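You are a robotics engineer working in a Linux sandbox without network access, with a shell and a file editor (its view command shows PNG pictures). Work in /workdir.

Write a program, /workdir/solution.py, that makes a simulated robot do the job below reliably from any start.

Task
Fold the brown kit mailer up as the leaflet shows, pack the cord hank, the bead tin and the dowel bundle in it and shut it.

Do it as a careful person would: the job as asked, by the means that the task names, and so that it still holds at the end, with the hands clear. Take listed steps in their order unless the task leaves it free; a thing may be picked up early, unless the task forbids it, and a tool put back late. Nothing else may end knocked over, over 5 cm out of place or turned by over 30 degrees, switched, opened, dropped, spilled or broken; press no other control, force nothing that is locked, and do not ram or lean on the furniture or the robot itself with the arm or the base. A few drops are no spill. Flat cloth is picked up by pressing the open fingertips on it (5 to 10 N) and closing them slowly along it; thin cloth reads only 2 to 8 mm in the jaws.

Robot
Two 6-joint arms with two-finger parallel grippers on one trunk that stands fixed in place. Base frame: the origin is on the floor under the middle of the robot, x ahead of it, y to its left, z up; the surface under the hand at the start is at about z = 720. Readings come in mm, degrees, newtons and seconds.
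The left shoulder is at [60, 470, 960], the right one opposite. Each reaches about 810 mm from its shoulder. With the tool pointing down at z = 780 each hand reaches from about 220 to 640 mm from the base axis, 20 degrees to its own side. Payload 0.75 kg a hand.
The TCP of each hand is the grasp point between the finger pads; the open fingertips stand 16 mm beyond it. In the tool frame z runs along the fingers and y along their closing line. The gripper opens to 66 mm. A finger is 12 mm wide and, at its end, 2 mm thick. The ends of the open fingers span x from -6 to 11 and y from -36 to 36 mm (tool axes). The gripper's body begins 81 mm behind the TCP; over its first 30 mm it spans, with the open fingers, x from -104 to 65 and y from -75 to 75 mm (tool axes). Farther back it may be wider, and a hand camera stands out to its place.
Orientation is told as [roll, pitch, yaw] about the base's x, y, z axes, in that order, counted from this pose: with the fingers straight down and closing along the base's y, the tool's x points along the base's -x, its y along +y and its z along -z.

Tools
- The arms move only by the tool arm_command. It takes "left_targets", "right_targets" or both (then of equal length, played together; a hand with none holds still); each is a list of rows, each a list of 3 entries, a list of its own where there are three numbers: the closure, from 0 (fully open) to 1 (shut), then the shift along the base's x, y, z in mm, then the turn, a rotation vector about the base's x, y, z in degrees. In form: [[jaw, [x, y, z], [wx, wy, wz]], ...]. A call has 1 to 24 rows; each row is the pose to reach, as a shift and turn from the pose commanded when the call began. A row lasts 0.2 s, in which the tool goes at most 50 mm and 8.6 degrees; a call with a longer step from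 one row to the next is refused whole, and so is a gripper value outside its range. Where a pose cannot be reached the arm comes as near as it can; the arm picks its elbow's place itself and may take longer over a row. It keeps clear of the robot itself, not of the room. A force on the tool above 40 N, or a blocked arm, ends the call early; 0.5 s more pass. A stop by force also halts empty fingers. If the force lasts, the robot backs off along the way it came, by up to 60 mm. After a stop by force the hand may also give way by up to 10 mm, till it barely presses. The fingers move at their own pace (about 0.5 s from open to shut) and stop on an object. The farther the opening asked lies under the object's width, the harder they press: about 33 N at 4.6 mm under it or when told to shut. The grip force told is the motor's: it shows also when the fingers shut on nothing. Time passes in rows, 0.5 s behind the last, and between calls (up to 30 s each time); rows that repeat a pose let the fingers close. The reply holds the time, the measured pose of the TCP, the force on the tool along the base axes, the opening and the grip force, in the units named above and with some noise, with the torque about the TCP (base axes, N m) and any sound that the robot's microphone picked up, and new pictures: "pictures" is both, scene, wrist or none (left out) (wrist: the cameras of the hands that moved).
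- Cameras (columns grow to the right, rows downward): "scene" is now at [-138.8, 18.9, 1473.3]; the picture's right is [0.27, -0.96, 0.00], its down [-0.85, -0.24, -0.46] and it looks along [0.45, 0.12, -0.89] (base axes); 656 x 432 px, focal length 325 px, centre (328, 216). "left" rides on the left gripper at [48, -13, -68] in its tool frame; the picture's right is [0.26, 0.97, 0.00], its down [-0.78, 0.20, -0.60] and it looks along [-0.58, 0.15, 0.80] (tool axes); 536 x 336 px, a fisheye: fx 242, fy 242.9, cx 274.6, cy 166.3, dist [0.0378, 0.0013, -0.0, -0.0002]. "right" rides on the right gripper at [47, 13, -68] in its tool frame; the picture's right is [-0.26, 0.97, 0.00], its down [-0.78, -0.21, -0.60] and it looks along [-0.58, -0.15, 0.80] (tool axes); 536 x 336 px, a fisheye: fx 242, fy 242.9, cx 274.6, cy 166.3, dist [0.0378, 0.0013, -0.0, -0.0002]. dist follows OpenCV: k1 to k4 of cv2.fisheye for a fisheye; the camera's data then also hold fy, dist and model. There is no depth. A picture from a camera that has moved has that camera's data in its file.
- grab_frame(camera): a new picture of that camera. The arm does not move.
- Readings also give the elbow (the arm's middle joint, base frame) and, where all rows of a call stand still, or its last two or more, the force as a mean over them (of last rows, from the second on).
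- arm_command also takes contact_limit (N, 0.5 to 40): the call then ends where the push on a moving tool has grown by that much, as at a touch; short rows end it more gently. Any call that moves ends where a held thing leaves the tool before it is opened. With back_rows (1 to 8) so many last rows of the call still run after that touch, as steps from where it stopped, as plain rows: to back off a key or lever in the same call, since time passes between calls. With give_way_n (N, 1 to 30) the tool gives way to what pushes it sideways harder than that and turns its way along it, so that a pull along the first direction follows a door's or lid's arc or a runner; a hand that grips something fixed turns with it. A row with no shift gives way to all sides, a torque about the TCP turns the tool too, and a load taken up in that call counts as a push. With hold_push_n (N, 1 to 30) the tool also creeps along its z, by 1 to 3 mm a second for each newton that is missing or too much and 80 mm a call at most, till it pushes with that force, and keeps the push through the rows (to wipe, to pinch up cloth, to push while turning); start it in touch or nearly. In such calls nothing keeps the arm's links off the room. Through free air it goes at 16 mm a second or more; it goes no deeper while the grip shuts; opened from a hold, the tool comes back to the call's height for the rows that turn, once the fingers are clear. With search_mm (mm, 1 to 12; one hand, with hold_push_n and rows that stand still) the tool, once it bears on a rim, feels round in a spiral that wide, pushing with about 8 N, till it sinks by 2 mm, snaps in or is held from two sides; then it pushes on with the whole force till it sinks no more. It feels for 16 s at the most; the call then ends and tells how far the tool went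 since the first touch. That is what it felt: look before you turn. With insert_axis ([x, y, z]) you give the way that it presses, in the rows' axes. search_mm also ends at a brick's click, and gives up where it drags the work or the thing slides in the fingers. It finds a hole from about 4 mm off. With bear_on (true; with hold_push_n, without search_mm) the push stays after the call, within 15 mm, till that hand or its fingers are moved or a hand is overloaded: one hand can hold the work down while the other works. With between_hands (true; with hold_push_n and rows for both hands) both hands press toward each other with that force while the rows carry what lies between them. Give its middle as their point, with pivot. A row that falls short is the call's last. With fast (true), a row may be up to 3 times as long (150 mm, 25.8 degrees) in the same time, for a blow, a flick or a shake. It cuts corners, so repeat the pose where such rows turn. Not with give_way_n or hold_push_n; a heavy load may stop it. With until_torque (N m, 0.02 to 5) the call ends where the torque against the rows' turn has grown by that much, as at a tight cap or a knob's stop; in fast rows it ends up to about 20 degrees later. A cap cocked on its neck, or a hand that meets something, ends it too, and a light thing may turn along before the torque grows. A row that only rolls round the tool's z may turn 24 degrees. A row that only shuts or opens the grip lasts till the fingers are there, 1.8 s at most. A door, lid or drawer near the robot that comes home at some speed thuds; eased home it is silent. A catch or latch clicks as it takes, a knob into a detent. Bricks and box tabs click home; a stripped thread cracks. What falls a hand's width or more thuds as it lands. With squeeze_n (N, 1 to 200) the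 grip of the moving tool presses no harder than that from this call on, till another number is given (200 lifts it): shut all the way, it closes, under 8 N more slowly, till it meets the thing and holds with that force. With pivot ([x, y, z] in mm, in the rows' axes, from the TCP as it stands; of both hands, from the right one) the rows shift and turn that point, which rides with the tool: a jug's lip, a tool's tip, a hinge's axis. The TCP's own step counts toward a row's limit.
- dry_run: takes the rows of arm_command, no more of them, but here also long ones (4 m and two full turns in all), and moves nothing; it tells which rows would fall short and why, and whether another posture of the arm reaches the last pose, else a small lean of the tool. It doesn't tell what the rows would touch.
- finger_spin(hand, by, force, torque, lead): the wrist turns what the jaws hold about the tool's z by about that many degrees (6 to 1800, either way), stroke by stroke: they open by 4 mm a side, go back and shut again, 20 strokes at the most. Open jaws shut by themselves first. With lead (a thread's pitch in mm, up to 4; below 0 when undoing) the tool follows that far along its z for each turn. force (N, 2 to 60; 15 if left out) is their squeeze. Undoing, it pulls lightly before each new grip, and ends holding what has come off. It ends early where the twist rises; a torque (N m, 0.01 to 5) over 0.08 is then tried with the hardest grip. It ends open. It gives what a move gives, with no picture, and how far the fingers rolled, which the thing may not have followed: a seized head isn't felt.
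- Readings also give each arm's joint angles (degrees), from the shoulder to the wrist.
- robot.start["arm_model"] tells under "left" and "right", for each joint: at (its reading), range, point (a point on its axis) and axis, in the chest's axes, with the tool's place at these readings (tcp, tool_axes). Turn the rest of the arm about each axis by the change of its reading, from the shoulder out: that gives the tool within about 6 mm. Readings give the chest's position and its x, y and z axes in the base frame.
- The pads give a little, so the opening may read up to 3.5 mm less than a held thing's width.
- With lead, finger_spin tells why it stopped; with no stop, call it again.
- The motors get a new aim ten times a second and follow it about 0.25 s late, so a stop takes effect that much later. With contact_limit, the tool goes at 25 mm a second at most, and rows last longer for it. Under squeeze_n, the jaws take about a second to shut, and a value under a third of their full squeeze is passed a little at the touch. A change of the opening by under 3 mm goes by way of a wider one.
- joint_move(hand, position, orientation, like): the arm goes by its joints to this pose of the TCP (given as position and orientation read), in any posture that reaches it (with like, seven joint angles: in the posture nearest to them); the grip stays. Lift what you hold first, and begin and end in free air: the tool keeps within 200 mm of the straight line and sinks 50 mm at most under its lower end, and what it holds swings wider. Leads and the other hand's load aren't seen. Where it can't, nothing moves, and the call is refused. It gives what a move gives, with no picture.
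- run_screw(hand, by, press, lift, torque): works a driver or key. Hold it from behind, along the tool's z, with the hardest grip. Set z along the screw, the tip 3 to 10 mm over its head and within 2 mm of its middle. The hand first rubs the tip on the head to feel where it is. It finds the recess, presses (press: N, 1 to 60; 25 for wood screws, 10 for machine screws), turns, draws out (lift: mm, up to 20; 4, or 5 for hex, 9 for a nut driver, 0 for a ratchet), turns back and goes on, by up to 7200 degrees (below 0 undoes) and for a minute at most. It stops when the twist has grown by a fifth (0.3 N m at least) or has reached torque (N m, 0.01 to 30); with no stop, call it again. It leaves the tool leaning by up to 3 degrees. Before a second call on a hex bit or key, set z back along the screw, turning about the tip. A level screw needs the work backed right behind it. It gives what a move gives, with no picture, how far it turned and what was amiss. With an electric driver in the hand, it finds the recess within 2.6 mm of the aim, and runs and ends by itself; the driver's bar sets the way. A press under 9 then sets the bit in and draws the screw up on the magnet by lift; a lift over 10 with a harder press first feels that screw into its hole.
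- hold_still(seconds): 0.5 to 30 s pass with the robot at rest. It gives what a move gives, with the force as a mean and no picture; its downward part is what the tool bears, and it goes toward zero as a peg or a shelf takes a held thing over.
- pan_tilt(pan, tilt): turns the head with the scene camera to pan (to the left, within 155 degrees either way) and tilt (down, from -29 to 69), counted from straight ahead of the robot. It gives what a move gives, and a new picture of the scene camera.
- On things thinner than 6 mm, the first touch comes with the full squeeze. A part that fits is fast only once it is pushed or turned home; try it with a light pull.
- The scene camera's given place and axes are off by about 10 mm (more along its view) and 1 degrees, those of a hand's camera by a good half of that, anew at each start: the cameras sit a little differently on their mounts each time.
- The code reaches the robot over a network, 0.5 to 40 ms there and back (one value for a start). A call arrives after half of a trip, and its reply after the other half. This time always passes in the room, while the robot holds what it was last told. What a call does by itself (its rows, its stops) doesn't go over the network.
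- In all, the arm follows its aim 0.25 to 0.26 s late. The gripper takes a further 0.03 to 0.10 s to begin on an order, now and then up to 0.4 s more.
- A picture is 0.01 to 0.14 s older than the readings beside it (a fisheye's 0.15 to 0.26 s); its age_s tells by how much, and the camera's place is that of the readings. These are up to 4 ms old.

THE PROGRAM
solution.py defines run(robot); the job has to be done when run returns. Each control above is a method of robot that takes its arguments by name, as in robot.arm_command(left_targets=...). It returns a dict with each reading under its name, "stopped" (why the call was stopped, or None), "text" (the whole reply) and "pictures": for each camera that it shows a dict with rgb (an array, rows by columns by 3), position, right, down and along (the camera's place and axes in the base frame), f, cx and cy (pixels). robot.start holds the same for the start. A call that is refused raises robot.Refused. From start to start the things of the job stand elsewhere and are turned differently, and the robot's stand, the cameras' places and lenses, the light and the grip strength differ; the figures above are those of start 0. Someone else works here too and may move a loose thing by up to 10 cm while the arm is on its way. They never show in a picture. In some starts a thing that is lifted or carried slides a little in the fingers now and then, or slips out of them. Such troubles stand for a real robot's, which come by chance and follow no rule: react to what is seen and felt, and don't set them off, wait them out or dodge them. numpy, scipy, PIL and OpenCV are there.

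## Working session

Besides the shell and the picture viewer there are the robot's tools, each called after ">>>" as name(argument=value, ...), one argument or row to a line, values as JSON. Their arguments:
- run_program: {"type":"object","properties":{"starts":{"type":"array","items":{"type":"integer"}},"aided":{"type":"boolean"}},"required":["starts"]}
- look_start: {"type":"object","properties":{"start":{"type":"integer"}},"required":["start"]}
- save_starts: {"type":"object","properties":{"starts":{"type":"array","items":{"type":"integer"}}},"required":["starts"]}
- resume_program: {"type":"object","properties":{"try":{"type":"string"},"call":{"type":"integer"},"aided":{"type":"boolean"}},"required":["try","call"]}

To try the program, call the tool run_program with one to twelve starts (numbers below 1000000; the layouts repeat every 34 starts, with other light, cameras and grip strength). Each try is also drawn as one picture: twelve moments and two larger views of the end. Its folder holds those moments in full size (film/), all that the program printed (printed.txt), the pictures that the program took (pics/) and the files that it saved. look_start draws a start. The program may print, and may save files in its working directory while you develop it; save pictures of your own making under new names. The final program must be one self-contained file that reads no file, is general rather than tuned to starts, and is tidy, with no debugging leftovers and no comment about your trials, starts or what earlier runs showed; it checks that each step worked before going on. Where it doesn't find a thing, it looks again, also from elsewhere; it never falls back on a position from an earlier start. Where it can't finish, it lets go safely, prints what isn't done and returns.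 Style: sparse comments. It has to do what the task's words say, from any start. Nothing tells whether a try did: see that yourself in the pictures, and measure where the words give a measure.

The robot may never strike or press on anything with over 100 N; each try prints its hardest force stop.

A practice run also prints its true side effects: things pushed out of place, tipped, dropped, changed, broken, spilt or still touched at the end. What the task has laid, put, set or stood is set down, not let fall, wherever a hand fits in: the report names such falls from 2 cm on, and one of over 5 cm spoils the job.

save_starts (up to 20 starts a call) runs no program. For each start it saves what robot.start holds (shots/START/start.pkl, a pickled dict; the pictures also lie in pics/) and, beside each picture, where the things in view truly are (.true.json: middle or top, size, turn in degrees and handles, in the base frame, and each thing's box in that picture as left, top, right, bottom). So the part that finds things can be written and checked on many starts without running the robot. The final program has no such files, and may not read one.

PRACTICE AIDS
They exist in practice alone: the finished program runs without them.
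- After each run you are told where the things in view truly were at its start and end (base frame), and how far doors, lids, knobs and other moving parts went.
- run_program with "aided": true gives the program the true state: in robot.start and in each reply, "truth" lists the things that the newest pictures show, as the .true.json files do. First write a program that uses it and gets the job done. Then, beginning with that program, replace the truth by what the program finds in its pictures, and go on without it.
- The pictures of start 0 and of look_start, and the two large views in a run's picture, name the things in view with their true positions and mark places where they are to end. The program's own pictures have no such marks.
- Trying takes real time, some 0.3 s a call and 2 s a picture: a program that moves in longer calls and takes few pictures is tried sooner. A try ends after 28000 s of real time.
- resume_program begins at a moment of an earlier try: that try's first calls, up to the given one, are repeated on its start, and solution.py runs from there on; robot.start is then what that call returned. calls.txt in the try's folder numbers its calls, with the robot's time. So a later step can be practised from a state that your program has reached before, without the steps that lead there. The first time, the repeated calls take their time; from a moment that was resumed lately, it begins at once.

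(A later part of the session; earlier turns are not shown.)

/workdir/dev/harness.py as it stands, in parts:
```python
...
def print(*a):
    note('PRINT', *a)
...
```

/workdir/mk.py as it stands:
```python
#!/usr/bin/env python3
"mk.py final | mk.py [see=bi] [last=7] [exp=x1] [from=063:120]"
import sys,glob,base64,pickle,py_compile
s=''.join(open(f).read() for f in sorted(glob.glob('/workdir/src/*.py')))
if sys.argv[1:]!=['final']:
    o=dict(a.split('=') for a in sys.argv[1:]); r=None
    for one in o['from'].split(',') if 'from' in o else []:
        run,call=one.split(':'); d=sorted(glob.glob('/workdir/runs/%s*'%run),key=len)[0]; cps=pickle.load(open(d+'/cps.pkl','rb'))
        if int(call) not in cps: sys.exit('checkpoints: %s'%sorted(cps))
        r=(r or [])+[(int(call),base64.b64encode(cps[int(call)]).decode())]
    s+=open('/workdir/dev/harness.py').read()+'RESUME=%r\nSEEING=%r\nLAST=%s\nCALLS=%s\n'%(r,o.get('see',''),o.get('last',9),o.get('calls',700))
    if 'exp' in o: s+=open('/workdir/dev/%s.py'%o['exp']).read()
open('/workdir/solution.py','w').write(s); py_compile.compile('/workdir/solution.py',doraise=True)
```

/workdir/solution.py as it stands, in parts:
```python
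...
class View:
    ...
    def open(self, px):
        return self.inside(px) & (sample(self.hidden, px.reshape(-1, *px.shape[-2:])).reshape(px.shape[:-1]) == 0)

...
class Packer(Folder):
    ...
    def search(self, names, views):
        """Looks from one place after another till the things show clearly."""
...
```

```bash
cd /workdir; sed -n 251,486p src/e_fold.py; python3 - <<'E'
import ast,re,collections
s=open('/workdir/solution.py').read(); t=ast.parse(s)
words=collections.Counter(re.findall(r'[A-Za-z_]\w*',s))
names=set()
for n in ast.walk(t):
    if isinstance(n,(ast.FunctionDef,ast.ClassDef)): names.add(n.name)
    if isinstance(n,ast.Name) and isinstance(n.ctx,ast.Store): names.add(n.id)
    if isinstance(n,ast.Attribute) and isinstance(n.ctx,ast.Store): names.add(n.attr)
    if isinstance(n,ast.arg): names.add(n.arg)
print('used once:',[n for n in names if words[n]<2])
print('longest line',max(map(len,s.split('\n'))))
print([l.strip() for l in s.split('\n') if re.search(r'open\(|pickle|truth|print\(',l)])
E
```

```text
    def pry_side(self, hand):
        self.pin_base(OTHER[hand], self.pry_start(hand, 0, 213))
        self.pry(hand, 0, 155, 58, 46, 9.5)
        self.angles[hand + ' inner'] = 14
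        self.unpin((0, 10, 85))

    def crease_side(self, hand):
        """Gets a finger under the side wall's rim, stands the wall up and bends it over.
        The finger bears close to the two creases at the top, or only the farther one would give."""
        go = self.hands.go

        def beside(y, z):
            return self.pose(hand, (0, y, z), 48, jaw=60, finger=OUT)

        def under(outer, bend, r, force=2.):
            a = outer + bend
            at = 93.2 + 58 * cos(outer) + r * cos(a) + 2 * sin(a), CARD / 2 + 58 * sin(outer) + r * sin(a) - 2 * cos(a)
            return self.pose(hand, (0, *at), min(57, 48 + outer / 3), jaw=60, push=force * vec(0, -sin(a), cos(a)), finger=OUT)

        self.pin_base(OTHER[hand], beside(228, 45))
        self.hands.reach(hand, beside(227, 14), beside(223, 4))
        go(hand, beside(209, 3), beside(200, 6), step=8, squeeze_n=35)
        go(hand, *[under(*a) for a in ((3, 20, 45), (15, 20, 38), (30, 19, 32), (45, 18, 26), (60, 17, 23))], step=10)
        self.follow()
        go(hand, under(75, 17, 22), under(87, 20, 22, 3), under(89, 45, 22, 5), under(89, 70, 23, 6), under(89, 97, 25, 6), step=6)
        self.hands.wait(2)
        go(hand, under(86, 75, 27, 0), under(70, 55, 32, 0), under(48, 42, 38, 0), under(30, 35, 46, 0), step=15)
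        self.angles.update({hand + ' outer': 48, hand + ' top': 50, hand + ' inner': 20})
        self.unpin((0, 10, 85))

    def astride(self, hand, y, z, jaw, lean, pitch, inward=0., down=0.):
        return self.pose(hand, (-4, y, z), lean, pitch, 0, jaw, (0, -inward, -down), OUT)

    def roll_over(self, hand):
        """Rolls the inner wall over the ears. The inner finger bears far from the creases, which are stiff."""
        go = self.hands.go

        def upright(b):
            return self.astride(hand, 93.2 + 46 * cos(b) + 1.4 * sin(b), 1.4 + 46 * sin(b), 60, 58, 0, 2.5 * sin(b), -2.5 * cos(b))

        def rolled(a, lean, pitch=22., radius=41.):
            y, z = 86.3 - radius * cos(a) - 1.4 * sin(a), 59.4 - radius * sin(a) + 1.4 * cos(a)
            jaw = (96 - y) / cos(lean)
            return self.astride(hand, 96, z - jaw * sin(lean), jaw, lean, pitch, 2)

        self.pin_base(OTHER[hand], self.astride(hand, 180, 50, 60, 58, 0))
        self.hands.reach(hand, self.astride(hand, 165, 34, 60, 58, 0), self.astride(hand, 140, 26, 60, 58, 0))
        go(hand, *map(upright, (50, 65, 80, 89)), step=10, squeeze_n=35)
        self.follow()
        go(hand, rolled(-12, 36, 0), rolled(0, 22, 6), rolled(20, 17, 16), rolled(40, 13), step=8, swing=5)
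        self.follow()
        self.unpin((0, 22, 85))
        go(hand, rolled(55, 4), rolled(68, -3), step=5, swing=4)
        self.angles.update({hand + ' outer': 90, hand + ' top': 75, hand + ' inner': 100})
        self.latch(hand)

    def latch(self, hand):
        """Shuts the fingers on the doubled wall and draws the tabs down into their slots."""
        go, arm = self.hands.go, self.hands[hand]

        def gripped(z, jaw=0., down=0., lean=2.):
            return self.pose(hand, (-4, 90.3, z), lean, 22, 0, jaw, (0, 0, -down))

        self.hands.heard = ''
        if self.tip(hand)[2] > 60:
            self.travel({hand: gripped(95, 40)})
            self.hands.reach(hand, gripped(72, 40))
            go(hand, gripped(32, 40), step=12)
        else:
            go(hand, self.astride(hand, 96, 27, 20, 0, 22, 1), self.astride(hand, 95, 29, 15, 2, 22, 1), step=4)
        for height in (30, 20):
            go(hand, gripped(height, 14), gripped(height), rest=5, squeeze_n=20)
            for force in (12, 18, 22, 26, 26):
                z = self.tip(hand)[2]
                if self.hands.heard.count('click') > 1 or z < 12:
                    break
                go(hand, gripped(z - 1, 0, force), step=3, rest=2)
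            way = Way(*arm.pose(), 0)
            go(hand, way, way._replace(jaw=18), rest=1)
            if 'click' in self.hands.heard:
                self.latched.add(hand)
                break
        go(hand, gripped(self.tip(hand)[2], 30), gripped(85, 34))

    def roll_side(self, hand):
        outer, bend = self.angles[hand + ' outer'], self.angles[hand + ' top'] + self.angles[hand + ' inner']
        (self.latch if outer > 78 and bend > 160 else self.roll_over if outer > 25 and bend > 42 else
         self.crease_side if outer + bend > 8 else self.pry_side)(hand)

    def press_ridge(self, hand, at, lean, pitch, force, also=None):
        """Sets the breadth of the shut fingertips across a side wall's ridge."""
        def above(z, down=0.):
            return self.pose(hand, (*at, z), lean, pitch, -90, push=(0, -down * lean / 150, -down))

        self.travel({hand: above(95), **({OTHER[hand]: also} if also else {})})
        self.hands.reach(hand, above(72))
        self.hands.go(hand, above(63), above(63, 7), step=3, rest=1)
        self.pin = hand, self.hands[hand].pose()[0]
        if not 56 < self.tip(hand)[2] < 72:
            raise Trouble("the %s hand missed the side wall's ridge" % hand)
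        self.hands.go(hand, above(63, force), rest=3)

    def seat_side(self, hand):
        self.press_ridge(hand, (0, 87), 3, 16, 26)
        self.hands.wait(10)
        self.unpin((0, 0, 30))

    def steady(self, hand, also, force=21.):
        self.press_ridge(hand, (-13, 90.5), 23, 11, force, also)

    def fold_tuck(self, hand):
        """Folds the flap well short of square: its spring against the front wall is what keeps the lid down.
        A lid that hangs over the box is first drawn back by it."""
        start, lid = self.angles['tuck'], self.angles['lid']

        def pinched(t, jaw=0., back=0., lid=lid if lid < 15 else 0):
            angles = dict(self.angles, tuck=t, lid=lid)
            toward = -cos(21) * OUT - sin(21) * folded(angles)['tuck'][1][:, 0]
            return self.pinch(hand, 'tuck', (247, 62), angles, toward, jaw, back=back, way_up=1)

        self.steady(OTHER[hand], pinched(start, 44, 90, lid))
        self.hands.reach(hand, pinched(start, 44, 30, lid))
        self.hands.reach(hand, pinched(start, 44, lid=lid))
        self.hands.go(hand, pinched(start, lid=lid), rest=3, squeeze_n=33)
        if not 1 < self.hands[hand].gap < 7:
            raise Trouble('the fingers missed the tuck flap')
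        if lid >= 15:
            self.hands.go(hand, *[pinched(start, lid=a) for a in (*np.arange(lid - 12, -10, -12), -14)], step=15, rest=8)
            self.angles['lid'] = 5
        self.hands.go(hand, *map(pinched, (*np.arange(start + 15, 110, 15), 117)))
        self.hands.wait(2)
        self.hands.go(hand, *map(pinched, (100, 85, 66)), pinched(66, 30), rest=2)
        self.hands.go(hand, pinched(66, 30, 70))
        self.angles['tuck'] = 62
        self.unpin()

    def crease_wing(self, hand):
        """Starts the fold in a pinch. Pushed while it is flat, the wing would take the lid along."""
        name, start = hand + ' wing', self.angles[hand + ' wing']

        def pinched(e, jaw=0., back=0.):
            toward = -cos(59) * vec(-sin(e), cos(e), 0) - sin(59) * UP
            return self.pinch(hand, name, (176, 114), dict(self.angles, **{name: e}), toward, jaw, back=back)

        self.steady(OTHER[hand], pinched(start, 40, 75))
        self.hands.reach(hand, pinched(start, 40, 40))
        self.hands.reach(hand, pinched(start, 40))
        self.hands.go(hand, pinched(start), rest=3, squeeze_n=33)
        if not 1 < self.hands[hand].gap < 7:
            raise Trouble('the fingers missed the ' + name)
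        self.hands.go(hand, *map(pinched, (*np.arange(start + 10, 60, 10), 66)), step=8, swing=5)
        self.hands.wait(2)
        self.hands.go(hand, *map(pinched, (56, 46, 38)), pinched(38, 24), rest=2)
        self.hands.go(hand, pinched(38, 24, 60))
        self.angles[name] = 36
        self.unpin()

    def fold_wing(self, hand, top):
        name, flip, start = hand + ' wing', vec(1, SIDE[hand], 1), self.angles[hand + ' wing']

        def pushed(e, force=2., gap=2.):
            p, R = folded(dict(self.angles, **{name: e}))[name]
            at = flip * (p + R @ (flip * (166, 117, -gap)))
            at[0] -= force * np.interp(e, (65, 90, 150), (4.5, 0, -2.6))
            return self.pose(hand, at, 65, 0, 180, push=force * (R[:, 2] * flip - max(0, cos(e)) * UP))

        self.steady(OTHER[hand], pushed(start, 0, 70))
        self.hands.reach(hand, pushed(start, 0, 24))
        self.hands.go(hand, *[pushed(e) for e in (start, 45, 65, 90, 110, 125, 138, top) if e >= start], step=12)
        self.hands.wait(8)
        self.hands.go(hand, *[pushed(e, 0) for e in (125, 100, 75)], pushed(75, 0, 60), step=25)
        self.angles[name] = 88
        self.unpin()

    def roof(self, hand, slope, tuck, rafter=33., back=90., wider=0.):
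        """The fingers on lid and tuck flap, which stand between them like a roof."""
        flip, half = vec(1, SIDE[hand], 1), (180 - tuck) / 2
        ridge = vec(54 + 58 * cos(back) - 104.7 * cos(slope), 55, CARD / 2 + 58 * sin(back) + 104.7 * sin(slope))
        middle = vec(cos(slope + half), 0, -sin(slope + half))
        y, z = -SIDE[hand] * vec(sin(slope + half), 0, cos(slope + half)), flip * (cos(60) * middle - sin(60) * OUT)
        return Way(self.box(flip * (ridge + (rafter * cos(half) - 4) * middle)), self.box.R @ np.c_[np.cross(y, z), y, z],
                   min(66, 2 * rafter * sin(half) + CARD * cos(half) + wider))

    def shut(self):
        """Brings the lid down, steers the tuck flap behind the front wall and presses."""
        start, go = 180 - self.angles['back'] - self.angles['lid'], self.hands.go
        entries = {h: self.roof(h, start, self.angles['tuck'], 31, self.angles['back'], 14) for h in SIDE}
        hand = max(SIDE, key=lambda h: self.hands[h].margin(*entries[h][:2]))
        way, flip = entries[hand], vec(1, SIDE[hand], 1)

        def pressed(slope, roll, jaw, force=0., r=74.):
            R = self.roof(hand, 55 - roll, 110).R
            p = self.box(flip * (54 - r * cos(slope) + 1.4 * sin(slope), 55, 60 + r * sin(slope) + 1.4 * cos(slope)))
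            return Way(p - R[:, 1] * np.sign(R[:, 1] @ self.box.R[:, 0]) * jaw / 2, R, jaw, -force * UP)

        self.steady(OTHER[hand], shifted(way, -90 * way.R[:, 2]), 16)
        self.hands.reach(hand, shifted(way, -35 * way.R[:, 2]))
        go(hand, way)
        go(hand, self.roof(hand, start - 7, 100, 31, 87), step=10)
        for slope in (70, 55, 42, 32, 20):
            go(hand, self.roof(hand, slope, 110), step=10, free=.3)
            if slope == 32:
                self.unpin((0, 30, 25))
        go(hand, pressed(16, 20, 42, 1), pressed(10, 5, 56, 2), step=8)
        go(hand, pressed(5, 0, 64, 3), pressed(0, 0, 64, 5), step=8)
        go(hand, pressed(0, 0, 64, 12), pressed(0, 0, 64, 12, 78))
        self.hands.wait(20)
        self.angles.update(lid=90, tuck=89, back=90, front=84)
        go(hand, pressed(0, 0, 64, 0, 78), pressed(25, 0, 64), step=10)

    def press_lid(self, hand):
        def above(z, down=0.):
            return self.pose(hand, (-30, 10, z), 20, 10, push=(0, 0, -down))
        self.travel({hand: above(125)})
        self.hands.go(hand, above(105), free=.6)
        self.hands.go(hand, above(61, 2), above(61, 12), step=6)
        self.hands.wait(20)
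        self.angles.update(lid=90, tuck=89, back=90)
        self.hands.go(hand, above(61), above(100), step=10)

    def square_lid(self):
        """Presses front and back wall toward each other, so that the lid closes up to the front wall."""
        def beside(x, z, force=0.):
            return {h: self.pose(h, (x * SIDE[h], 0, z), 32, 0, -90, push=(-force * SIDE[h], 0, 0)) for h in SIDE}

        def go(*steps, **options):
            self.hands.move({h: [step[h] for step in steps] for h in SIDE}, **options)

        self.travel(beside(78, 105))
        go(beside(78, 48), step=25, free=.7)
        go(beside(59, 48), beside(59, 48, 3), step=5)
        if not 118 < self.tip('left')[0] - self.tip('right')[0] < 140:
            raise Trouble('the fingers missed the walls')
        self.hands.wait(10)
        self.angles['front'] = 90
        go(beside(76, 48), beside(78, 105), step=15)
used once: ['run', '__getitem__', '__call__']
longest line 154
['def open(self, px):', "colours.append(sample(np.float32(view.data['rgb']), px[None])[0][view.open(px)])", 'ok = (before.min(0) > -2.5) & ~flush & (gap > -12) & (size > 1) & view.open(px)', 'score[i] += np.where(view.open(px), fall, .3) @ edges.weight', "sharp = np.float32(view.open(px) * np.minimum(1, view.data['f'] * away[..., 2] / (away ** 2).sum(-1)))", 'green, shown = g - (r + b) / 2, view.open(px)', 'def footprint(name, place, rim=0.):', 'things = np.vstack([footprint(name, place) for name, place in self.places.items()])', 'near = [footprint(n, p) + 14 * UP for n, p in self.places.items() if n != name]', 'others = [footprint(n, p, 10) for n, p in self.places.items() if n != name]', 'points = footprint(name, Frame(x, y, yaw))', "print('%s: %s' % (what, trouble))", 'return tree.query(footprint(name, place))[0].min() > 7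 and stretch < 575', "print('%s: %s' % (what, trouble))", "print('Stopped: %s. Not done: %s.' % (trouble, '; '.join(what for what, _ in Job.STEPS[i:])))", "print('The mailer is folded, packed and shut.')"]
```

```bash
cd /workdir; sed -i 's/def open(self, px)/def shows(self, px)/; s/view\.open(/view.shows(/g' src/*.py; sed -i 's/v\.open(/v.shows(/g; s/view\.open(/view.shows(/g' tmp/cast*.py dev/*.py; grep -n "open(" src/*.py; ./mk.py final; diff solution.py tmp/final_102.py | grep -c '^<'; cp solution.py tmp/final_103.py; rm -rf src_103; cp -r src src_103
```

```text
6
```

>>> run_program(
  starts=[5002,5010,5013,5014,5015,5020,5025,5026,5031,5032,5033,5039],
)

```text
start 5002: the program ran to its end; ended at 1183 s after 484 calls; force stops 0; side effects: none; picture: runs/105_start5002/film.png
truly, at the start (base frame, mm): brown kit mailer middle [348.0, -2.0, 721.0], turned -82.0 degrees; cord hank middle [635.0, 168.0, 730.0], turned 73.0 degrees; brown kit mailer inside top [352.0, -1.0, 723.0], turned -82.0 degrees; bead tin middle [604.0, 278.0, 730.0], turned 96.0 degrees; dowel bundle middle [568.0, -299.0, 728.0], turned 166.0 degrees; brown kit mailer right outer wall middle [366.0, -123.0, 721.0], turned to -0.0 degrees (shut 90.0, open 0.0); brown kit mailer right front ear middle [284.0, -126.0, 721.0], turned to -0.0 degrees (shut 90.0, open 0.0); brown kit mailer right wall top middle [371.0, -155.0, 721.0], turned to 0.0 degrees (shut 90.0, open 0.0); brown kit mailer right inner wall middle [375.0, -186.0, 721.0], turned to 0.0 degrees (shut 90.0, open 0.0); brown kit mailer right back ear middle [445.0, -102.0, 721.0], turned to 0.0 degrees (shut 90.0, open 0.0); brown kit mailer front wall middle [266.0, -14.0, 721.0], turned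 to 0.0 degrees (shut 90.0, open 0.0); brown kit mailer back wall middle [430.0, 11.0, 721.0], turned to -0.0 degrees (shut 90.0, open 0.0); brown kit mailer right lid wing middle [526.0, -79.0, 721.0], turned to 0.0 degrees (shut 90.0, open 0.0); yellow cord peg middle [427.0, 453.0, 730.0], turned -90.0 degrees; brown kit mailer lid middle [510.0, 23.0, 721.0], turned to -0.0 degrees (shut 90.0, open 0.0); brown kit mailer left front ear middle [250.0, 99.0, 721.0], turned to -0.0 degrees (shut 90.0, open 0.0)
truly, at the end (base frame, mm): brown kit mailer left wall top middle [416.0, 95.0, 780.0], turned to 89.0 degrees (shut 90.0, open 0.0); brown kit mailer right wall top middle [418.0, -85.0, 780.0], turned to 88.8 degrees (shut 90.0, open 0.0); brown kit mailer left lid wing middle [416.0, 86.0, 756.0], turned to 92.1 degrees (shut 90.0, open 0.0); brown kit mailer left outer wall middle [416.0, 98.0, 751.0], turned to 89.5 degrees (shut 90.0, open 0.0); brown kit mailer left inner wall middle [416.0, 91.0, 751.0], turned to 90.3 degrees (shut 90.0, open 0.0); brown kit mailer right lid wing middle [418.0, -77.0, 756.0], turned to 90.2 degrees (shut 90.0, open 0.0); brown kit mailer right outer wall middle [418.0, -89.0, 751.0], turned to 89.5 degrees (shut 90.0, open 0.0); brown kit mailer right inner wall middle [418.0, -82.0, 751.0], turned to 90.5 degrees (shut 90.0, open 0.0); brown kit mailer lid middle [417.0, 5.0, 777.0], turned to 91.1 degrees (shut 90.0, open 0.0); brown kit mailer front wall middle [362.0, 4.0, 750.0], turned to 89.1 degrees (shut 90.0, open 0.0); brown kit mailer back wall middle [470.0, 5.0, 751.0], turned to 91.3 degrees (shut 90.0, open 0.0); yellow cord peg middle [427.0, 317.0, 730.0], turned -90.0 degrees; yellow swag cord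 middle [339.0, 385.0, 724.0]; yellow cord peg middle [427.0, 453.0, 730.0], turned -90.0 degrees; green swag cord middle [522.0, 410.0, 725.0]; green cord peg middle [592.0, 368.0, 730.0], turned -90.0 degrees
truly, parts that move: brown kit mailer right outer wall turns from 90 (shut) to 0 (open) degrees: -0 at the start, -0.8 to 90.9 on the way, 89.5 at the end; brown kit mailer right front ear turns from 90 (shut) to 0 (open) degrees: -0 at the start, -10.1 to 154.9 on the way, 89.5 at the end; brown kit mailer right wall top turns from 90 (shut) to 0 (open) degrees: 0 at the start, -0.8 to 92.1 on the way, 88.8 at the end; brown kit mailer right inner wall turns from 90 (shut) to 0 (open) degrees: 0 at the start, 0 to 109.2 on the way, 90.5 at the end; brown kit mailer right back ear turns from 90 (shut) to 0 (open) degrees: 0 at the start, -18.2 to 143.7 on the way, 89.5 at the end; brown kit mailer front wall turns from 90 (shut) to 0 (open) degrees: 0 at the start, 0 to 140.5 on the way, 89.1 at the end; brown kit mailer back wall turns from 90 (shut) to 0 (open) degrees: -0 at the start, -0.1 to 96.7 on the way, 91.3 at the end; brown kit mailer right lid wing turns from 90 (shut) to 0 (open) degrees: 0 at the start, -17.5 to 152.4 on the way, 90.2 at the end
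The mailer is folded, packed and shut.

start 5010: the program ran to its end; ended at 1244 s after 504 calls; force stops 0; side effects: none; picture: runs/105_start5010/film.png
truly, at the start (base frame, mm): brown kit mailer middle [351.0, 23.0, 721.0], turned -99.0 degrees; cord hank middle [561.0, 195.0, 730.0], turned 16.0 degrees; brown kit mailer inside top [355.0, 23.0, 723.0], turned -99.0 degrees; bead tin middle [461.0, 411.0, 730.0], turned 26.0 degrees; dowel bundle middle [554.0, -204.0, 728.0], turned -41.0 degrees; brown kit mailer right front ear middle [252.0, -76.0, 721.0], turned to -0.0 degrees (shut 90.0, open 0.0); brown kit mailer right outer wall middle [331.0, -98.0, 721.0], turned to -0.0 degrees (shut 90.0, open 0.0); brown kit mailer right wall top middle [325.0, -130.0, 721.0], turned to 0.0 degrees (shut 90.0, open 0.0); brown kit mailer right inner wall middle [320.0, -161.0, 721.0], turned to 0.0 degrees (shut 90.0, open 0.0); brown kit mailer front wall middle [269.0, 37.0, 721.0], turned to 0.0 degrees (shut 90.0, open 0.0); brown kit mailer right back ear middle [413.0, -102.0, 721.0], turned to 0.0 degrees (shut 90.0, open 0.0); brown kit mailer left inner wall middle [381.0, 207.0, 721.0], turned to 0.0 degrees (shut 90.0, open 0.0); brown kit mailer back wall middle [433.0, 10.0, 721.0], turned to -0.0 degrees (shut 90.0, open 0.0); brown kit mailer left wall top middle [376.0, 176.0, 721.0], turned to 0.0 degrees (shut 90.0, open 0.0); yellow cord peg middle [377.0, 417.0, 730.0], turned -90.0 degrees; brown kit mailer left back ear middle [450.0, 122.0, 721.0], turned to 0.0 degrees (shut 90.0, open 0.0)
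truly, at the end (base frame, mm): brown kit mailer left wall top middle [407.0, 102.0, 779.0], turned to 90.8 degrees (shut 90.0, open 0.0); brown kit mailer right wall top middle [418.0, -78.0, 780.0], turned to 90.3 degrees (shut 90.0, open 0.0); brown kit mailer left lid wing middle [408.0, 95.0, 756.0], turned to 88.9 degrees (shut 90.0, open 0.0); brown kit mailer left outer wall middle [406.0, 106.0, 751.0], turned to 89.5 degrees (shut 90.0, open 0.0); brown kit mailer left inner wall middle [407.0, 98.0, 751.0], turned to 88.5 degrees (shut 90.0, open 0.0); brown kit mailer right lid wing middle [418.0, -68.0, 756.0], turned to 93.5 degrees (shut 90.0, open 0.0); brown kit mailer right outer wall middle [418.0, -81.0, 751.0], turned to 89.5 degrees (shut 90.0, open 0.0); brown kit mailer right inner wall middle [418.0, -74.0, 751.0], turned to 89.0 degrees (shut 90.0, open 0.0); brown kit mailer lid middle [413.0, 12.0, 777.0], turned to 91.1 degrees (shut 90.0, open 0.0); brown kit mailer front wall middle [358.0, 9.0, 750.0], turned to 89.1 degrees (shut 90.0, open 0.0); brown kit mailer tuck flap middle [361.0, 9.0, 749.0], turned to 88.4 degrees (shut 90.0, open 0.0); brown kit mailer back wall middle [466.0, 16.0, 751.0], turned to 91.3 degrees (shut 90.0, open 0.0); yellow cord peg middle [377.0, 417.0, 730.0], turned -90.0 degrees; yellow swag cord middle [289.0, 485.0, 724.0]; green cord peg middle [542.0, 468.0, 730.0], turned -90.0 degrees; green swag cord middle [472.0, 510.0, 725.0]
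truly, parts that move: brown kit mailer right front ear turns from 90 (shut) to 0 (open) degrees: -0 at the start, -18.9 to 147.2 on the way, 89.5 at the end; brown kit mailer right outer wall turns from 90 (shut) to 0 (open) degrees: -0 at the start, -1.1 to 90.5 on the way, 89.5 at the end; brown kit mailer right wall top turns from 90 (shut) to 0 (open) degrees: 0 at the start, -0.7 to 98.3 on the way, 90.3 at the end; brown kit mailer right inner wall turns from 90 (shut) to 0 (open) degrees: 0 at the start, 0 to 109.3 on the way, 89 at the end; brown kit mailer front wall turns from 90 (shut) to 0 (open) degrees: 0 at the start, 0 to 144.4 on the way, 89.1 at the end; brown kit mailer right back ear turns from 90 (shut) to 0 (open) degrees: 0 at the start, -17.9 to 148.8 on the way, 89.5 at the end; brown kit mailer left inner wall turns from 90 (shut) to 0 (open) degrees: 0 at the start, 0 to 109 on the way, 88.5 at the end; brown kit mailer back wall turns from 90 (shut) to 0 (open) degrees: -0 at the start, -0 to 93 on the way, 91.3 at the end
pack the cord hank: the cord hank is not in the fingers
The mailer is folded, packed and shut.

start 5013: the program ran to its end; ended at 1202 s after 489 calls; force stops 0; side effects: none; picture: runs/105_start5013/film.png
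truly, at the start (base frame, mm): brown kit mailer middle [263.0, -130.0, 721.0], turned -108.0 degrees; cord hank middle [404.0, 172.0, 730.0], turned -134.0 degrees; brown kit mailer inside top [267.0, -131.0, 723.0], turned -108.0 degrees; bead tin middle [480.0, 22.0, 730.0], turned 38.0 degrees; dowel bundle middle [415.0, -389.0, 728.0], turned 65.0 degrees; brown kit mailer left wall top middle [310.0, 18.0, 721.0], turned to 0.0 degrees (shut 90.0, open 0.0); brown kit mailer left inner wall middle [320.0, 48.0, 721.0], turned to 0.0 degrees (shut 90.0, open 0.0); brown kit mailer left outer wall middle [300.0, -13.0, 721.0], turned to -0.0 degrees (shut 90.0, open 0.0); brown kit mailer left back ear middle [375.0, -46.0, 721.0], turned to 0.0 degrees (shut 90.0, open 0.0); brown kit mailer right lid wing middle [390.0, -278.0, 721.0], turned to 0.0 degrees (shut 90.0, open 0.0); brown kit mailer left front ear middle [220.0, 3.0, 721.0], turned to -0.0 degrees (shut 90.0, open 0.0); brown kit mailer left lid wing middle [452.0, -81.0, 721.0], turned to 0.0 degrees (shut 90.0, open 0.0); brown kit mailer right back ear middle [307.0, -263.0, 721.0], turned to 0.0 degrees (shut 90.0, open 0.0); brown kit mailer back wall middle [343.0, -155.0, 721.0], turned to -0.0 degrees (shut 90.0, open 0.0); brown kit mailer front wall middle [184.0, -105.0, 721.0], turned to 0.0 degrees (shut 90.0, open 0.0); brown kit mailer lid middle [420.0, -179.0, 721.0], turned to -0.0 degrees (shut 90.0, open 0.0)
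truly, at the end (base frame, mm): brown kit mailer left wall top middle [408.0, 75.0, 779.0], turned to 91.7 degrees (shut 90.0, open 0.0); brown kit mailer right wall top middle [420.0, -105.0, 779.0], turned to 90.7 degrees (shut 90.0, open 0.0); brown kit mailer left lid wing middle [409.0, 66.0, 756.0], turned to 92.8 degrees (shut 90.0, open 0.0); brown kit mailer left outer wall middle [408.0, 78.0, 751.0], turned to 89.5 degrees (shut 90.0, open 0.0); brown kit mailer left inner wall middle [408.0, 71.0, 751.0], turned to 87.6 degrees (shut 90.0, open 0.0); brown kit mailer right lid wing middle [420.0, -96.0, 756.0], turned to 92.8 degrees (shut 90.0, open 0.0); brown kit mailer right outer wall middle [420.0, -109.0, 751.0], turned to 89.5 degrees (shut 90.0, open 0.0); brown kit mailer right inner wall middle [420.0, -101.0, 751.0], turned to 88.6 degrees (shut 90.0, open 0.0); brown kit mailer lid middle [414.0, -15.0, 777.0], turned to 91.2 degrees (shut 90.0, open 0.0); brown kit mailer front wall middle [360.0, -19.0, 750.0], turned to 89.1 degrees (shut 90.0, open 0.0); yellow cord peg middle [327.0, 267.0, 730.0], turned -90.0 degrees; brown kit mailer back wall middle [467.0, -12.0, 751.0], turned to 91.3 degrees (shut 90.0, open 0.0); yellow swag cord middle [239.0, 335.0, 724.0]; green cord peg middle [492.0, 318.0, 730.0], turned -90.0 degrees; green swag cord middle [422.0, 360.0, 725.0]; yellow cord peg middle [327.0, 403.0, 730.0], turned -90.0 degrees
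truly, parts that move: brown kit mailer left wall top turns from 90 (shut) to 0 (open) degrees: 0 at the start, -0.6 to 97.1 on the way, 91.7 at the end; brown kit mailer left inner wall turns from 90 (shut) to 0 (open) degrees: 0 at the start, 0 to 109.3 on the way, 87.6 at the end; brown kit mailer left outer wall turns from 90 (shut) to 0 (open) degrees: -0 at the start, -0.3 to 90.5 on the way, 89.5 at the end; brown kit mailer left back ear turns from 90 (shut) to 0 (open) degrees: 0 at the start, -19.3 to 149.5 on the way, 89.5 at the end; brown kit mailer right lid wing turns from 90 (shut) to 0 (open) degrees: 0 at the start, -11.1 to 156.5 on the way, 92.8 at the end; brown kit mailer left front ear turns from 90 (shut) to 0 (open) degrees: -0 at the start, -19.5 to 151.4 on the way, 89.5 at the end; brown kit mailer left lid wing turns from 90 (shut) to 0 (open) degrees: 0 at the start, -0.8 to 156.6 on the way, 92.8 at the end; brown kit mailer right back ear turns from 90 (shut) to 0 (open) degrees: 0 at the start, -19.3 to 141.6 on the way, 89.4 at the end
The mailer is folded, packed and shut.

start 5014: the program ran to its end; ended at 1279 s after 510 calls; force stops 0; side effects: none; picture: runs/105_start5014/film.png
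truly, at the start (base frame, mm): brown kit mailer middle [279.0, -84.0, 721.0], turned -107.0 degrees; cord hank middle [479.0, 55.0, 730.0], turned -109.0 degrees; brown kit mailer inside top [283.0, -85.0, 723.0], turned -107.0 degrees; bead tin middle [431.0, 168.0, 730.0], turned 2.0 degrees; dowel bundle middle [482.0, -342.0, 728.0], turned -110.0 degrees; brown kit mailer left inner wall middle [335.0, 94.0, 721.0], turned to 0.0 degrees (shut 90.0, open 0.0); brown kit mailer left wall top middle [326.0, 64.0, 721.0], turned to 0.0 degrees (shut 90.0, open 0.0); brown kit mailer left outer wall middle [316.0, 33.0, 721.0], turned to -0.0 degrees (shut 90.0, open 0.0); brown kit mailer left back ear middle [391.0, 0.0, 721.0], turned to 0.0 degrees (shut 90.0, open 0.0); brown kit mailer left front ear middle [235.0, 49.0, 721.0], turned to -0.0 degrees (shut 90.0, open 0.0); brown kit mailer right back ear middle [324.0, -217.0, 721.0], turned to 0.0 degrees (shut 90.0, open 0.0); brown kit mailer back wall middle [359.0, -109.0, 721.0], turned to -0.0 degrees (shut 90.0, open 0.0); brown kit mailer right outer wall middle [243.0, -201.0, 721.0], turned to -0.0 degrees (shut 90.0, open 0.0); brown kit mailer right wall top middle [233.0, -232.0, 721.0], turned to 0.0 degrees (shut 90.0, open 0.0); brown kit mailer right lid wing middle [406.0, -232.0, 721.0], turned to 0.0 degrees (shut 90.0, open 0.0); brown kit mailer lid middle [436.0, -133.0, 721.0], turned to -0.0 degrees (shut 90.0, open 0.0)
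truly, at the end (base frame, mm): brown kit mailer left wall top middle [399.0, 70.0, 779.0], turned to 93.0 degrees (shut 90.0, open 0.0); brown kit mailer right wall top middle [394.0, -110.0, 780.0], turned to 90.3 degrees (shut 90.0, open 0.0); brown kit mailer left lid wing middle [399.0, 62.0, 756.0], turned to 90.1 degrees (shut 90.0, open 0.0); brown kit mailer left outer wall middle [399.0, 74.0, 751.0], turned to 89.5 degrees (shut 90.0, open 0.0); brown kit mailer left inner wall middle [399.0, 66.0, 751.0], turned to 86.3 degrees (shut 90.0, open 0.0); brown kit mailer right lid wing middle [394.0, -102.0, 756.0], turned to 90.0 degrees (shut 90.0, open 0.0); brown kit mailer right outer wall middle [394.0, -113.0, 751.0], turned to 89.5 degrees (shut 90.0, open 0.0); brown kit mailer right inner wall middle [394.0, -106.0, 751.0], turned to 89.0 degrees (shut 90.0, open 0.0); brown kit mailer lid middle [396.0, -20.0, 777.0], turned to 90.9 degrees (shut 90.0, open 0.0); brown kit mailer front wall middle [342.0, -18.0, 750.0], turned to 89.1 degrees (shut 90.0, open 0.0); brown kit mailer tuck flap middle [345.0, -19.0, 750.0], turned to 88.6 degrees (shut 90.0, open 0.0); brown kit mailer back wall middle [450.0, -21.0, 751.0], turned to 91.3 degrees (shut 90.0, open 0.0); yellow cord peg middle [327.0, 317.0, 730.0], turned -90.0 degrees; yellow swag cord middle [239.0, 385.0, 724.0]; green cord peg middle [492.0, 368.0, 730.0], turned -90.0 degrees; green swag cord middle [422.0, 410.0, 725.0]
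truly, parts that move: brown kit mailer left inner wall turns from 90 (shut) to 0 (open) degrees: 0 at the start, 0 to 109.1 on the way, 86.3 at the end; brown kit mailer left wall top turns from 90 (shut) to 0 (open) degrees: 0 at the start, -0.9 to 97.7 on the way, 93 at the end; brown kit mailer left outer wall turns from 90 (shut) to 0 (open) degrees: -0 at the start, -0.6 to 90.5 on the way, 89.5 at the end; brown kit mailer left back ear turns from 90 (shut) to 0 (open) degrees: 0 at the start, -14.1 to 146.9 on the way, 89.5 at the end; brown kit mailer left front ear turns from 90 (shut) to 0 (open) degrees: -0 at the start, -20.6 to 148.6 on the way, 89.5 at the end; brown kit mailer right back ear turns from 90 (shut) to 0 (open) degrees: 0 at the start, -14.1 to 143.9 on the way, 89.5 at the end; brown kit mailer back wall turns from 90 (shut) to 0 (open) degrees: -0 at the start, -0 to 94.6 on the way, 91.3 at the end; brown kit mailer right outer wall turns from 90 (shut) to 0 (open) degrees: -0 at the start, -3.2 to 90.6 on the way, 89.5 at the end
The mailer is folded, packed and shut.

start 5015: the program ran to its end; ended at 1196 s after 483 calls; force stops 0; side effects: none; picture: runs/105_start5015/film.png
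truly, at the start (base frame, mm): brown kit mailer middle [271.0, 4.0, 721.0], turned -67.0 degrees; cord hank middle [519.0, 240.0, 730.0], turned 97.0 degrees; brown kit mailer inside top [274.0, 5.0, 723.0], turned -67.0 degrees; bead tin middle [332.0, 283.0, 730.0], turned 139.0 degrees; dowel bundle middle [396.0, -259.0, 728.0], turned 68.0 degrees; brown kit mailer left lid wing middle [382.0, 164.0, 721.0], turned to 0.0 degrees (shut 90.0, open 0.0); brown kit mailer left back ear middle [301.0, 140.0, 721.0], turned to 0.0 degrees (shut 90.0, open 0.0); yellow cord peg middle [327.0, 367.0, 730.0], turned -90.0 degrees; brown kit mailer lid middle [422.0, 68.0, 721.0], turned to -0.0 degrees (shut 90.0, open 0.0); brown kit mailer left wall top middle [209.0, 146.0, 721.0], turned to 0.0 degrees (shut 90.0, open 0.0); brown kit mailer left outer wall middle [222.0, 116.0, 721.0], turned to -0.0 degrees (shut 90.0, open 0.0); brown kit mailer left inner wall middle [197.0, 175.0, 721.0], turned to 0.0 degrees (shut 90.0, open 0.0); brown kit mailer tuck flap middle [493.0, 99.0, 721.0], turned to -0.0 degrees (shut 90.0, open 0.0); brown kit mailer back wall middle [347.0, 36.0, 721.0], turned to -0.0 degrees (shut 90.0, open 0.0); brown kit mailer right outer wall middle [319.0, -109.0, 721.0], turned to -0.0 degrees (shut 90.0, open 0.0); brown kit mailer right wall top middle [332.0, -139.0, 721.0], turned to 0.0 degrees (shut 90.0, open 0.0)
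truly, at the end (base frame, mm): brown kit mailer left wall top middle [376.0, 112.0, 780.0], turned to 90.1 degrees (shut 90.0, open 0.0); brown kit mailer right wall top middle [397.0, -67.0, 780.0], turned to 89.4 degrees (shut 90.0, open 0.0); brown kit mailer left lid wing middle [378.0, 103.0, 756.0], turned to 92.4 degrees (shut 90.0, open 0.0); brown kit mailer left outer wall middle [376.0, 116.0, 751.0], turned to 89.5 degrees (shut 90.0, open 0.0); brown kit mailer left inner wall middle [377.0, 109.0, 751.0], turned to 89.2 degrees (shut 90.0, open 0.0); brown kit mailer right lid wing middle [397.0, -57.0, 756.0], turned to 95.0 degrees (shut 90.0, open 0.0); brown kit mailer right outer wall middle [398.0, -70.0, 751.0], turned to 89.5 degrees (shut 90.0, open 0.0); brown kit mailer right inner wall middle [397.0, -63.0, 751.0], turned to 89.9 degrees (shut 90.0, open 0.0); brown kit mailer lid middle [387.0, 23.0, 777.0], turned to 91.1 degrees (shut 90.0, open 0.0); brown kit mailer front wall middle [333.0, 16.0, 750.0], turned to 89.1 degrees (shut 90.0, open 0.0); brown kit mailer tuck flap middle [336.0, 17.0, 750.0], turned to 88.5 degrees (shut 90.0, open 0.0); brown kit mailer back wall middle [440.0, 29.0, 751.0], turned to 91.3 degrees (shut 90.0, open 0.0); yellow cord peg middle [327.0, 367.0, 730.0], turned -90.0 degrees; yellow swag cord middle [239.0, 435.0, 724.0]; green cord peg middle [492.0, 418.0, 730.0], turned -90.0 degrees; green swag cord middle [422.0, 460.0, 725.0]
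truly, parts that move: brown kit mailer left lid wing turns from 90 (shut) to 0 (open) degrees: 0 at the start, -0.5 to 155.9 on the way, 92.4 at the end; brown kit mailer left back ear turns from 90 (shut) to 0 (open) degrees: 0 at the start, -19 to 142.7 on the way, 89.4 at the end; brown kit mailer lid turns from 90 (shut) to 0 (open) degrees: -0 at the start, -5.2 to 91.2 on the way, 91.1 at the end; brown kit mailer left wall top turns from 90 (shut) to 0 (open) degrees: 0 at the start, -0.9 to 92.7 on the way, 90.1 at the end; brown kit mailer left outer wall turns from 90 (shut) to 0 (open) degrees: -0 at the start, -0.5 to 90.8 on the way, 89.5 at the end; brown kit mailer left inner wall turns from 90 (shut) to 0 (open) degrees: 0 at the start, 0 to 104.8 on the way, 89.2 at the end; brown kit mailer tuck flap turns from 90 (shut) to 0 (open) degrees: -0 at the start, -0 to 121 on the way, 88.5 at the end; brown kit mailer back wall turns from 90 (shut) to 0 (open) degrees: -0 at the start, -0.1 to 95.2 on the way, 91.3 at the end
The mailer is folded, packed and shut.

start 5020: the program ran to its end; ended at 1350 s after 545 calls; force stops 1, the hardest at 40 N; side effects: none; picture: runs/105_start5020/film.png
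truly, at the start (base frame, mm): brown kit mailer middle [255.0, 64.0, 721.0], turned -98.0 degrees; cord hank middle [516.0, 271.0, 730.0], turned 108.0 degrees; brown kit mailer inside top [259.0, 63.0, 723.0], turned -98.0 degrees; bead tin middle [438.0, 381.0, 730.0], turned 69.0 degrees; dowel bundle middle [486.0, -170.0, 728.0], turned 23.0 degrees; brown kit mailer right back ear middle [320.0, -60.0, 721.0], turned to 0.0 degrees (shut 90.0, open 0.0); brown kit mailer right outer wall middle [238.0, -57.0, 721.0], turned to -0.0 degrees (shut 90.0, open 0.0); brown kit mailer right wall top middle [233.0, -89.0, 721.0], turned to 0.0 degrees (shut 90.0, open 0.0); brown kit mailer back wall middle [338.0, 52.0, 721.0], turned to -0.0 degrees (shut 90.0, open 0.0); brown kit mailer right inner wall middle [229.0, -121.0, 721.0], turned to 0.0 degrees (shut 90.0, open 0.0); brown kit mailer right lid wing middle [404.0, -61.0, 721.0], turned to 0.0 degrees (shut 90.0, open 0.0); brown kit mailer right front ear middle [158.0, -37.0, 721.0], turned to -0.0 degrees (shut 90.0, open 0.0); brown kit mailer lid middle [418.0, 41.0, 721.0], turned to -0.0 degrees (shut 90.0, open 0.0); brown kit mailer front wall middle [173.0, 76.0, 721.0], turned to 0.0 degrees (shut 90.0, open 0.0); brown kit mailer left back ear middle [352.0, 165.0, 721.0], turned to 0.0 degrees (shut 90.0, open 0.0); brown kit mailer left outer wall middle [272.0, 185.0, 721.0], turned to -0.0 degrees (shut 90.0, open 0.0)
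truly, at the end (base frame, mm): brown kit mailer left wall top middle [402.0, 100.0, 779.0], turned to 93.5 degrees (shut 90.0, open 0.0); brown kit mailer right wall top middle [408.0, -80.0, 780.0], turned to 89.6 degrees (shut 90.0, open 0.0); brown kit mailer left lid wing middle [403.0, 91.0, 756.0], turned to 91.9 degrees (shut 90.0, open 0.0); brown kit mailer left outer wall middle [402.0, 103.0, 751.0], turned to 89.5 degrees (shut 90.0, open 0.0); brown kit mailer left inner wall middle [402.0, 96.0, 751.0], turned to 85.8 degrees (shut 90.0, open 0.0); brown kit mailer right lid wing middle [409.0, -71.0, 756.0], turned to 93.6 degrees (shut 90.0, open 0.0); brown kit mailer right outer wall middle [409.0, -83.0, 751.0], turned to 89.5 degrees (shut 90.0, open 0.0); brown kit mailer right inner wall middle [408.0, -76.0, 751.0], turned to 89.7 degrees (shut 90.0, open 0.0); brown kit mailer lid middle [405.0, 10.0, 777.0], turned to 91.1 degrees (shut 90.0, open 0.0); brown kit mailer front wall middle [351.0, 8.0, 750.0], turned to 89.1 degrees (shut 90.0, open 0.0); brown kit mailer tuck flap middle [354.0, 8.0, 750.0], turned to 88.5 degrees (shut 90.0, open 0.0); brown kit mailer back wall middle [458.0, 12.0, 751.0], turned to 91.3 degrees (shut 90.0, open 0.0); yellow cord peg middle [327.0, 467.0, 730.0], turned -90.0 degrees; mailer leaflet middle [708.0, 76.0, 838.0], turned -90.0 degrees; yellow swag cord middle [239.0, 535.0, 724.0]; green cord peg middle [492.0, 518.0, 730.0], turned -90.0 degrees
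truly, parts that move: brown kit mailer right back ear turns from 90 (shut) to 0 (open) degrees: 0 at the start, -18.3 to 148 on the way, 89.4 at the end; brown kit mailer right outer wall turns from 90 (shut) to 0 (open) degrees: -0 at the start, -8.4 to 90.6 on the way, 89.5 at the end; brown kit mailer right wall top turns from 90 (shut) to 0 (open) degrees: 0 at the start, -0.7 to 98.2 on the way, 89.6 at the end; brown kit mailer back wall turns from 90 (shut) to 0 (open) degrees: -0 at the start, -0 to 97.3 on the way, 91.3 at the end; brown kit mailer right inner wall turns from 90 (shut) to 0 (open) degrees: 0 at the start, 0 to 102 on the way, 89.7 at the end; brown kit mailer right lid wing turns from 90 (shut) to 0 (open) degrees: 0 at the start, -19.4 to 158.2 on the way, 93.6 at the end; brown kit mailer right front ear turns from 90 (shut) to 0 (open) degrees: -0 at the start, -21 to 154.7 on the way, 89.5 at the end; brown kit mailer lid turns from 90 (shut) to 0 (open) degrees: -0 at the start, -3.3 to 91.2 on the way, 91.1 at the end
lift the front wall: stopped in row 6 (left hand): the force on the tool passed its limit at 40 N (the readings are from after the stop); the commanded pose is now the measured one
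pack the cord hank: the cord hank is not in the fingers
The mailer is folded, packed and shut.

start 5025: the program ran to its end; ended at 1443 s after 602 calls; force stops 1, the hardest at 40 N; side effects: none; picture: runs/105_start5025/film.png
truly, at the start (base frame, mm): brown kit mailer middle [324.0, 98.0, 721.0], turned -89.0 degrees; cord hank middle [582.0, 289.0, 730.0], turned 117.0 degrees; brown kit mailer inside top [328.0, 98.0, 723.0], turned -89.0 degrees; bead tin middle [391.0, 367.0, 730.0], turned -117.0 degrees; dowel bundle middle [530.0, -124.0, 728.0], turned 70.0 degrees; brown kit mailer left inner wall middle [321.0, 285.0, 721.0], turned to 0.0 degrees (shut 90.0, open 0.0); yellow cord peg middle [377.0, 467.0, 730.0], turned -90.0 degrees; brown kit mailer left wall top middle [322.0, 253.0, 721.0], turned to 0.0 degrees (shut 90.0, open 0.0); brown kit mailer left back ear middle [404.0, 213.0, 721.0], turned to 0.0 degrees (shut 90.0, open 0.0); brown kit mailer left outer wall middle [322.0, 221.0, 721.0], turned to -0.0 degrees (shut 90.0, open 0.0); brown kit mailer left lid wing middle [488.0, 204.0, 721.0], turned to 0.0 degrees (shut 90.0, open 0.0); brown kit mailer right front ear middle [245.0, -17.0, 721.0], turned to -0.0 degrees (shut 90.0, open 0.0); brown kit mailer right outer wall middle [326.0, -24.0, 721.0], turned to -0.0 degrees (shut 90.0, open 0.0); brown kit mailer left front ear middle [241.0, 210.0, 721.0], turned to -0.0 degrees (shut 90.0, open 0.0); brown kit mailer right wall top middle [327.0, -57.0, 721.0], turned to 0.0 degrees (shut 90.0, open 0.0); brown kit mailer right inner wall middle [328.0, -88.0, 721.0], turned to 0.0 degrees (shut 90.0, open 0.0)
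truly, at the end (base frame, mm): brown kit mailer left wall top middle [400.0, 102.0, 780.0], turned to 89.1 degrees (shut 90.0, open 0.0); brown kit mailer right wall top middle [382.0, -77.0, 780.0], turned to 90.0 degrees (shut 90.0, open 0.0); brown kit mailer left lid wing middle [399.0, 94.0, 756.0], turned to 91.0 degrees (shut 90.0, open 0.0); brown kit mailer left outer wall middle [400.0, 106.0, 751.0], turned to 89.5 degrees (shut 90.0, open 0.0); brown kit mailer left inner wall middle [399.0, 99.0, 751.0], turned to 90.2 degrees (shut 90.0, open 0.0); brown kit mailer right outer wall middle [382.0, -81.0, 751.0], turned to 89.5 degrees (shut 90.0, open 0.0); brown kit mailer right lid wing middle [383.0, -68.0, 756.0], turned to 94.3 degrees (shut 90.0, open 0.0); brown kit mailer right inner wall middle [382.0, -73.0, 751.0], turned to 89.3 degrees (shut 90.0, open 0.0); brown kit mailer lid middle [391.0, 13.0, 777.0], turned to 91.1 degrees (shut 90.0, open 0.0); brown kit mailer front wall middle [337.0, 18.0, 750.0], turned to 89.1 degrees (shut 90.0, open 0.0); brown kit mailer back wall middle [444.0, 7.0, 751.0], turned to 91.3 degrees (shut 90.0, open 0.0); yellow cord peg middle [377.0, 467.0, 730.0], turned -90.0 degrees; yellow swag cord middle [289.0, 535.0, 724.0]; green cord peg middle [542.0, 518.0, 730.0], turned -90.0 degrees; mailer leaflet middle [759.0, 70.0, 838.0], turned -90.0 degrees
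truly, parts that move: brown kit mailer left inner wall turns from 90 (shut) to 0 (open) degrees: 0 at the start, 0 to 109.4 on the way, 90.2 at the end; brown kit mailer left wall top turns from 90 (shut) to 0 (open) degrees: 0 at the start, -0.9 to 93.3 on the way, 89.1 at the end; brown kit mailer left back ear turns from 90 (shut) to 0 (open) degrees: 0 at the start, -19.7 to 145.2 on the way, 89.5 at the end; brown kit mailer left outer wall turns from 90 (shut) to 0 (open) degrees: -0 at the start, -0.7 to 90.7 on the way, 89.5 at the end; brown kit mailer left lid wing turns from 90 (shut) to 0 (open) degrees: 0 at the start, 0 to 153.6 on the way, 91 at the end; brown kit mailer right front ear turns from 90 (shut) to 0 (open) degrees: -0 at the start, -22.8 to 148.3 on the way, 89.5 at the end; brown kit mailer right outer wall turns from 90 (shut) to 0 (open) degrees: -0 at the start, -2.1 to 91.1 on the way, 89.5 at the end; brown kit mailer left front ear turns from 90 (shut) to 0 (open) degrees: -0 at the start, -22 to 149.6 on the way, 89.5 at the end
slide the mailer into place: stopped in row 4 (left hand): the force on the tool passed its limit at 40 N (the readings are from after the stop); the commanded pose is now the measured one
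The mailer is folded, packed and shut.

start 5026: the program ran to its end; ended at 1419 s after 609 calls; force stops 2, the hardest at 40 N; side effects: none; picture: runs/105_start5026/film.png
truly, at the start (base frame, mm): brown kit mailer middle [326.0, 22.0, 721.0], turned -55.0 degrees; cord hank middle [483.0, 303.0, 730.0], turned -61.0 degrees; brown kit mailer inside top [330.0, 24.0, 723.0], turned -55.0 degrees; bead tin middle [403.0, 270.0, 730.0], turned 175.0 degrees; dowel bundle middle [526.0, -211.0, 728.0], turned -119.0 degrees; yellow cord peg middle [327.0, 417.0, 730.0], turned -90.0 degrees; green cord peg middle [492.0, 468.0, 730.0], turned -90.0 degrees; brown kit mailer left lid wing middle [402.0, 202.0, 721.0], turned to 0.0 degrees (shut 90.0, open 0.0); brown kit mailer front wall middle [259.0, -26.0, 721.0], turned to 0.0 degrees (shut 90.0, open 0.0); brown kit mailer right front ear middle [325.0, -118.0, 721.0], turned to -0.0 degrees (shut 90.0, open 0.0); green swag cord middle [422.0, 510.0, 725.0]; brown kit mailer right outer wall middle [397.0, -78.0, 721.0], turned to -0.0 degrees (shut 90.0, open 0.0); brown kit mailer right wall top middle [416.0, -104.0, 721.0], turned to 0.0 degrees (shut 90.0, open 0.0); brown kit mailer tuck flap middle [524.0, 162.0, 721.0], turned to -0.0 degrees (shut 90.0, open 0.0); brown kit mailer left back ear middle [328.0, 162.0, 721.0], turned to 0.0 degrees (shut 90.0, open 0.0); brown kit mailer left front ear middle [194.0, 68.0, 721.0], turned to -0.0 degrees (shut 90.0, open 0.0)
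truly, at the end (base frame, mm): brown kit mailer right wall top middle [402.0, -91.0, 780.0], turned to 89.3 degrees (shut 90.0, open 0.0); brown kit mailer left wall top middle [407.0, 89.0, 780.0], turned to 90.3 degrees (shut 90.0, open 0.0); brown kit mailer right lid wing middle [403.0, -82.0, 756.0], turned to 91.5 degrees (shut 90.0, open 0.0); brown kit mailer right outer wall middle [402.0, -95.0, 751.0], turned to 89.5 degrees (shut 90.0, open 0.0); brown kit mailer right inner wall middle [402.0, -87.0, 751.0], turned to 90.0 degrees (shut 90.0, open 0.0); brown kit mailer left lid wing middle [407.0, 80.0, 756.0], turned to 92.7 degrees (shut 90.0, open 0.0); brown kit mailer left outer wall middle [407.0, 92.0, 751.0], turned to 89.5 degrees (shut 90.0, open 0.0); brown kit mailer left inner wall middle [407.0, 85.0, 751.0], turned to 89.0 degrees (shut 90.0, open 0.0); brown kit mailer lid middle [405.0, -1.0, 777.0], turned to 91.2 degrees (shut 90.0, open 0.0); brown kit mailer front wall middle [350.0, 0.0, 750.0], turned to 89.1 degrees (shut 90.0, open 0.0); brown kit mailer back wall middle [458.0, -2.0, 751.0], turned to 91.3 degrees (shut 90.0, open 0.0); yellow cord peg middle [327.0, 417.0, 730.0], turned -90.0 degrees; yellow swag cord middle [239.0, 485.0, 724.0]; green cord peg middle [492.0, 468.0, 730.0], turned -90.0 degrees; green swag cord middle [422.0, 510.0, 725.0]; mailer leaflet middle [715.0, 4.0, 838.0], turned -89.0 degrees
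truly, parts that move: brown kit mailer left lid wing turns from 90 (shut) to 0 (open) degrees: 0 at the start, -2.3 to 156.3 on the way, 92.7 at the end; brown kit mailer front wall turns from 90 (shut) to 0 (open) degrees: 0 at the start, 0 to 142.4 on the way, 89.1 at the end; brown kit mailer right front ear turns from 90 (shut) to 0 (open) degrees: -0 at the start, -14.5 to 154.3 on the way, 89.5 at the end; brown kit mailer right outer wall turns from 90 (shut) to 0 (open) degrees: -0 at the start, -0.1 to 91.2 on the way, 89.5 at the end; brown kit mailer right wall top turns from 90 (shut) to 0 (open) degrees: 0 at the start, -1 to 93.2 on the way, 89.3 at the end; brown kit mailer tuck flap turns from 90 (shut) to 0 (open) degrees: -0 at the start, -0.7 to 118.5 on the way, 88.4 at the end; brown kit mailer left back ear turns from 90 (shut) to 0 (open) degrees: 0 at the start, -19.8 to 148.2 on the way, 89.5 at the end; brown kit mailer left front ear turns from 90 (shut) to 0 (open) degrees: -0 at the start, -12.5 to 137 on the way, 89.5 at the end
lift the lid: a flap slid off the right fingertip
slide the mailer into place: stopped in row 5 (left hand): the force on the tool passed its limit at 40 N (the readings are from after the stop); the commanded pose is now the measured one
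lift the front wall: a flap slid off the right fingertip
lift the front wall: stopped in row 8 (left hand): the force on the tool passed its limit at 40 N (the readings are from after the stop); the commanded pose is now the measured one
The mailer is folded, packed and shut.

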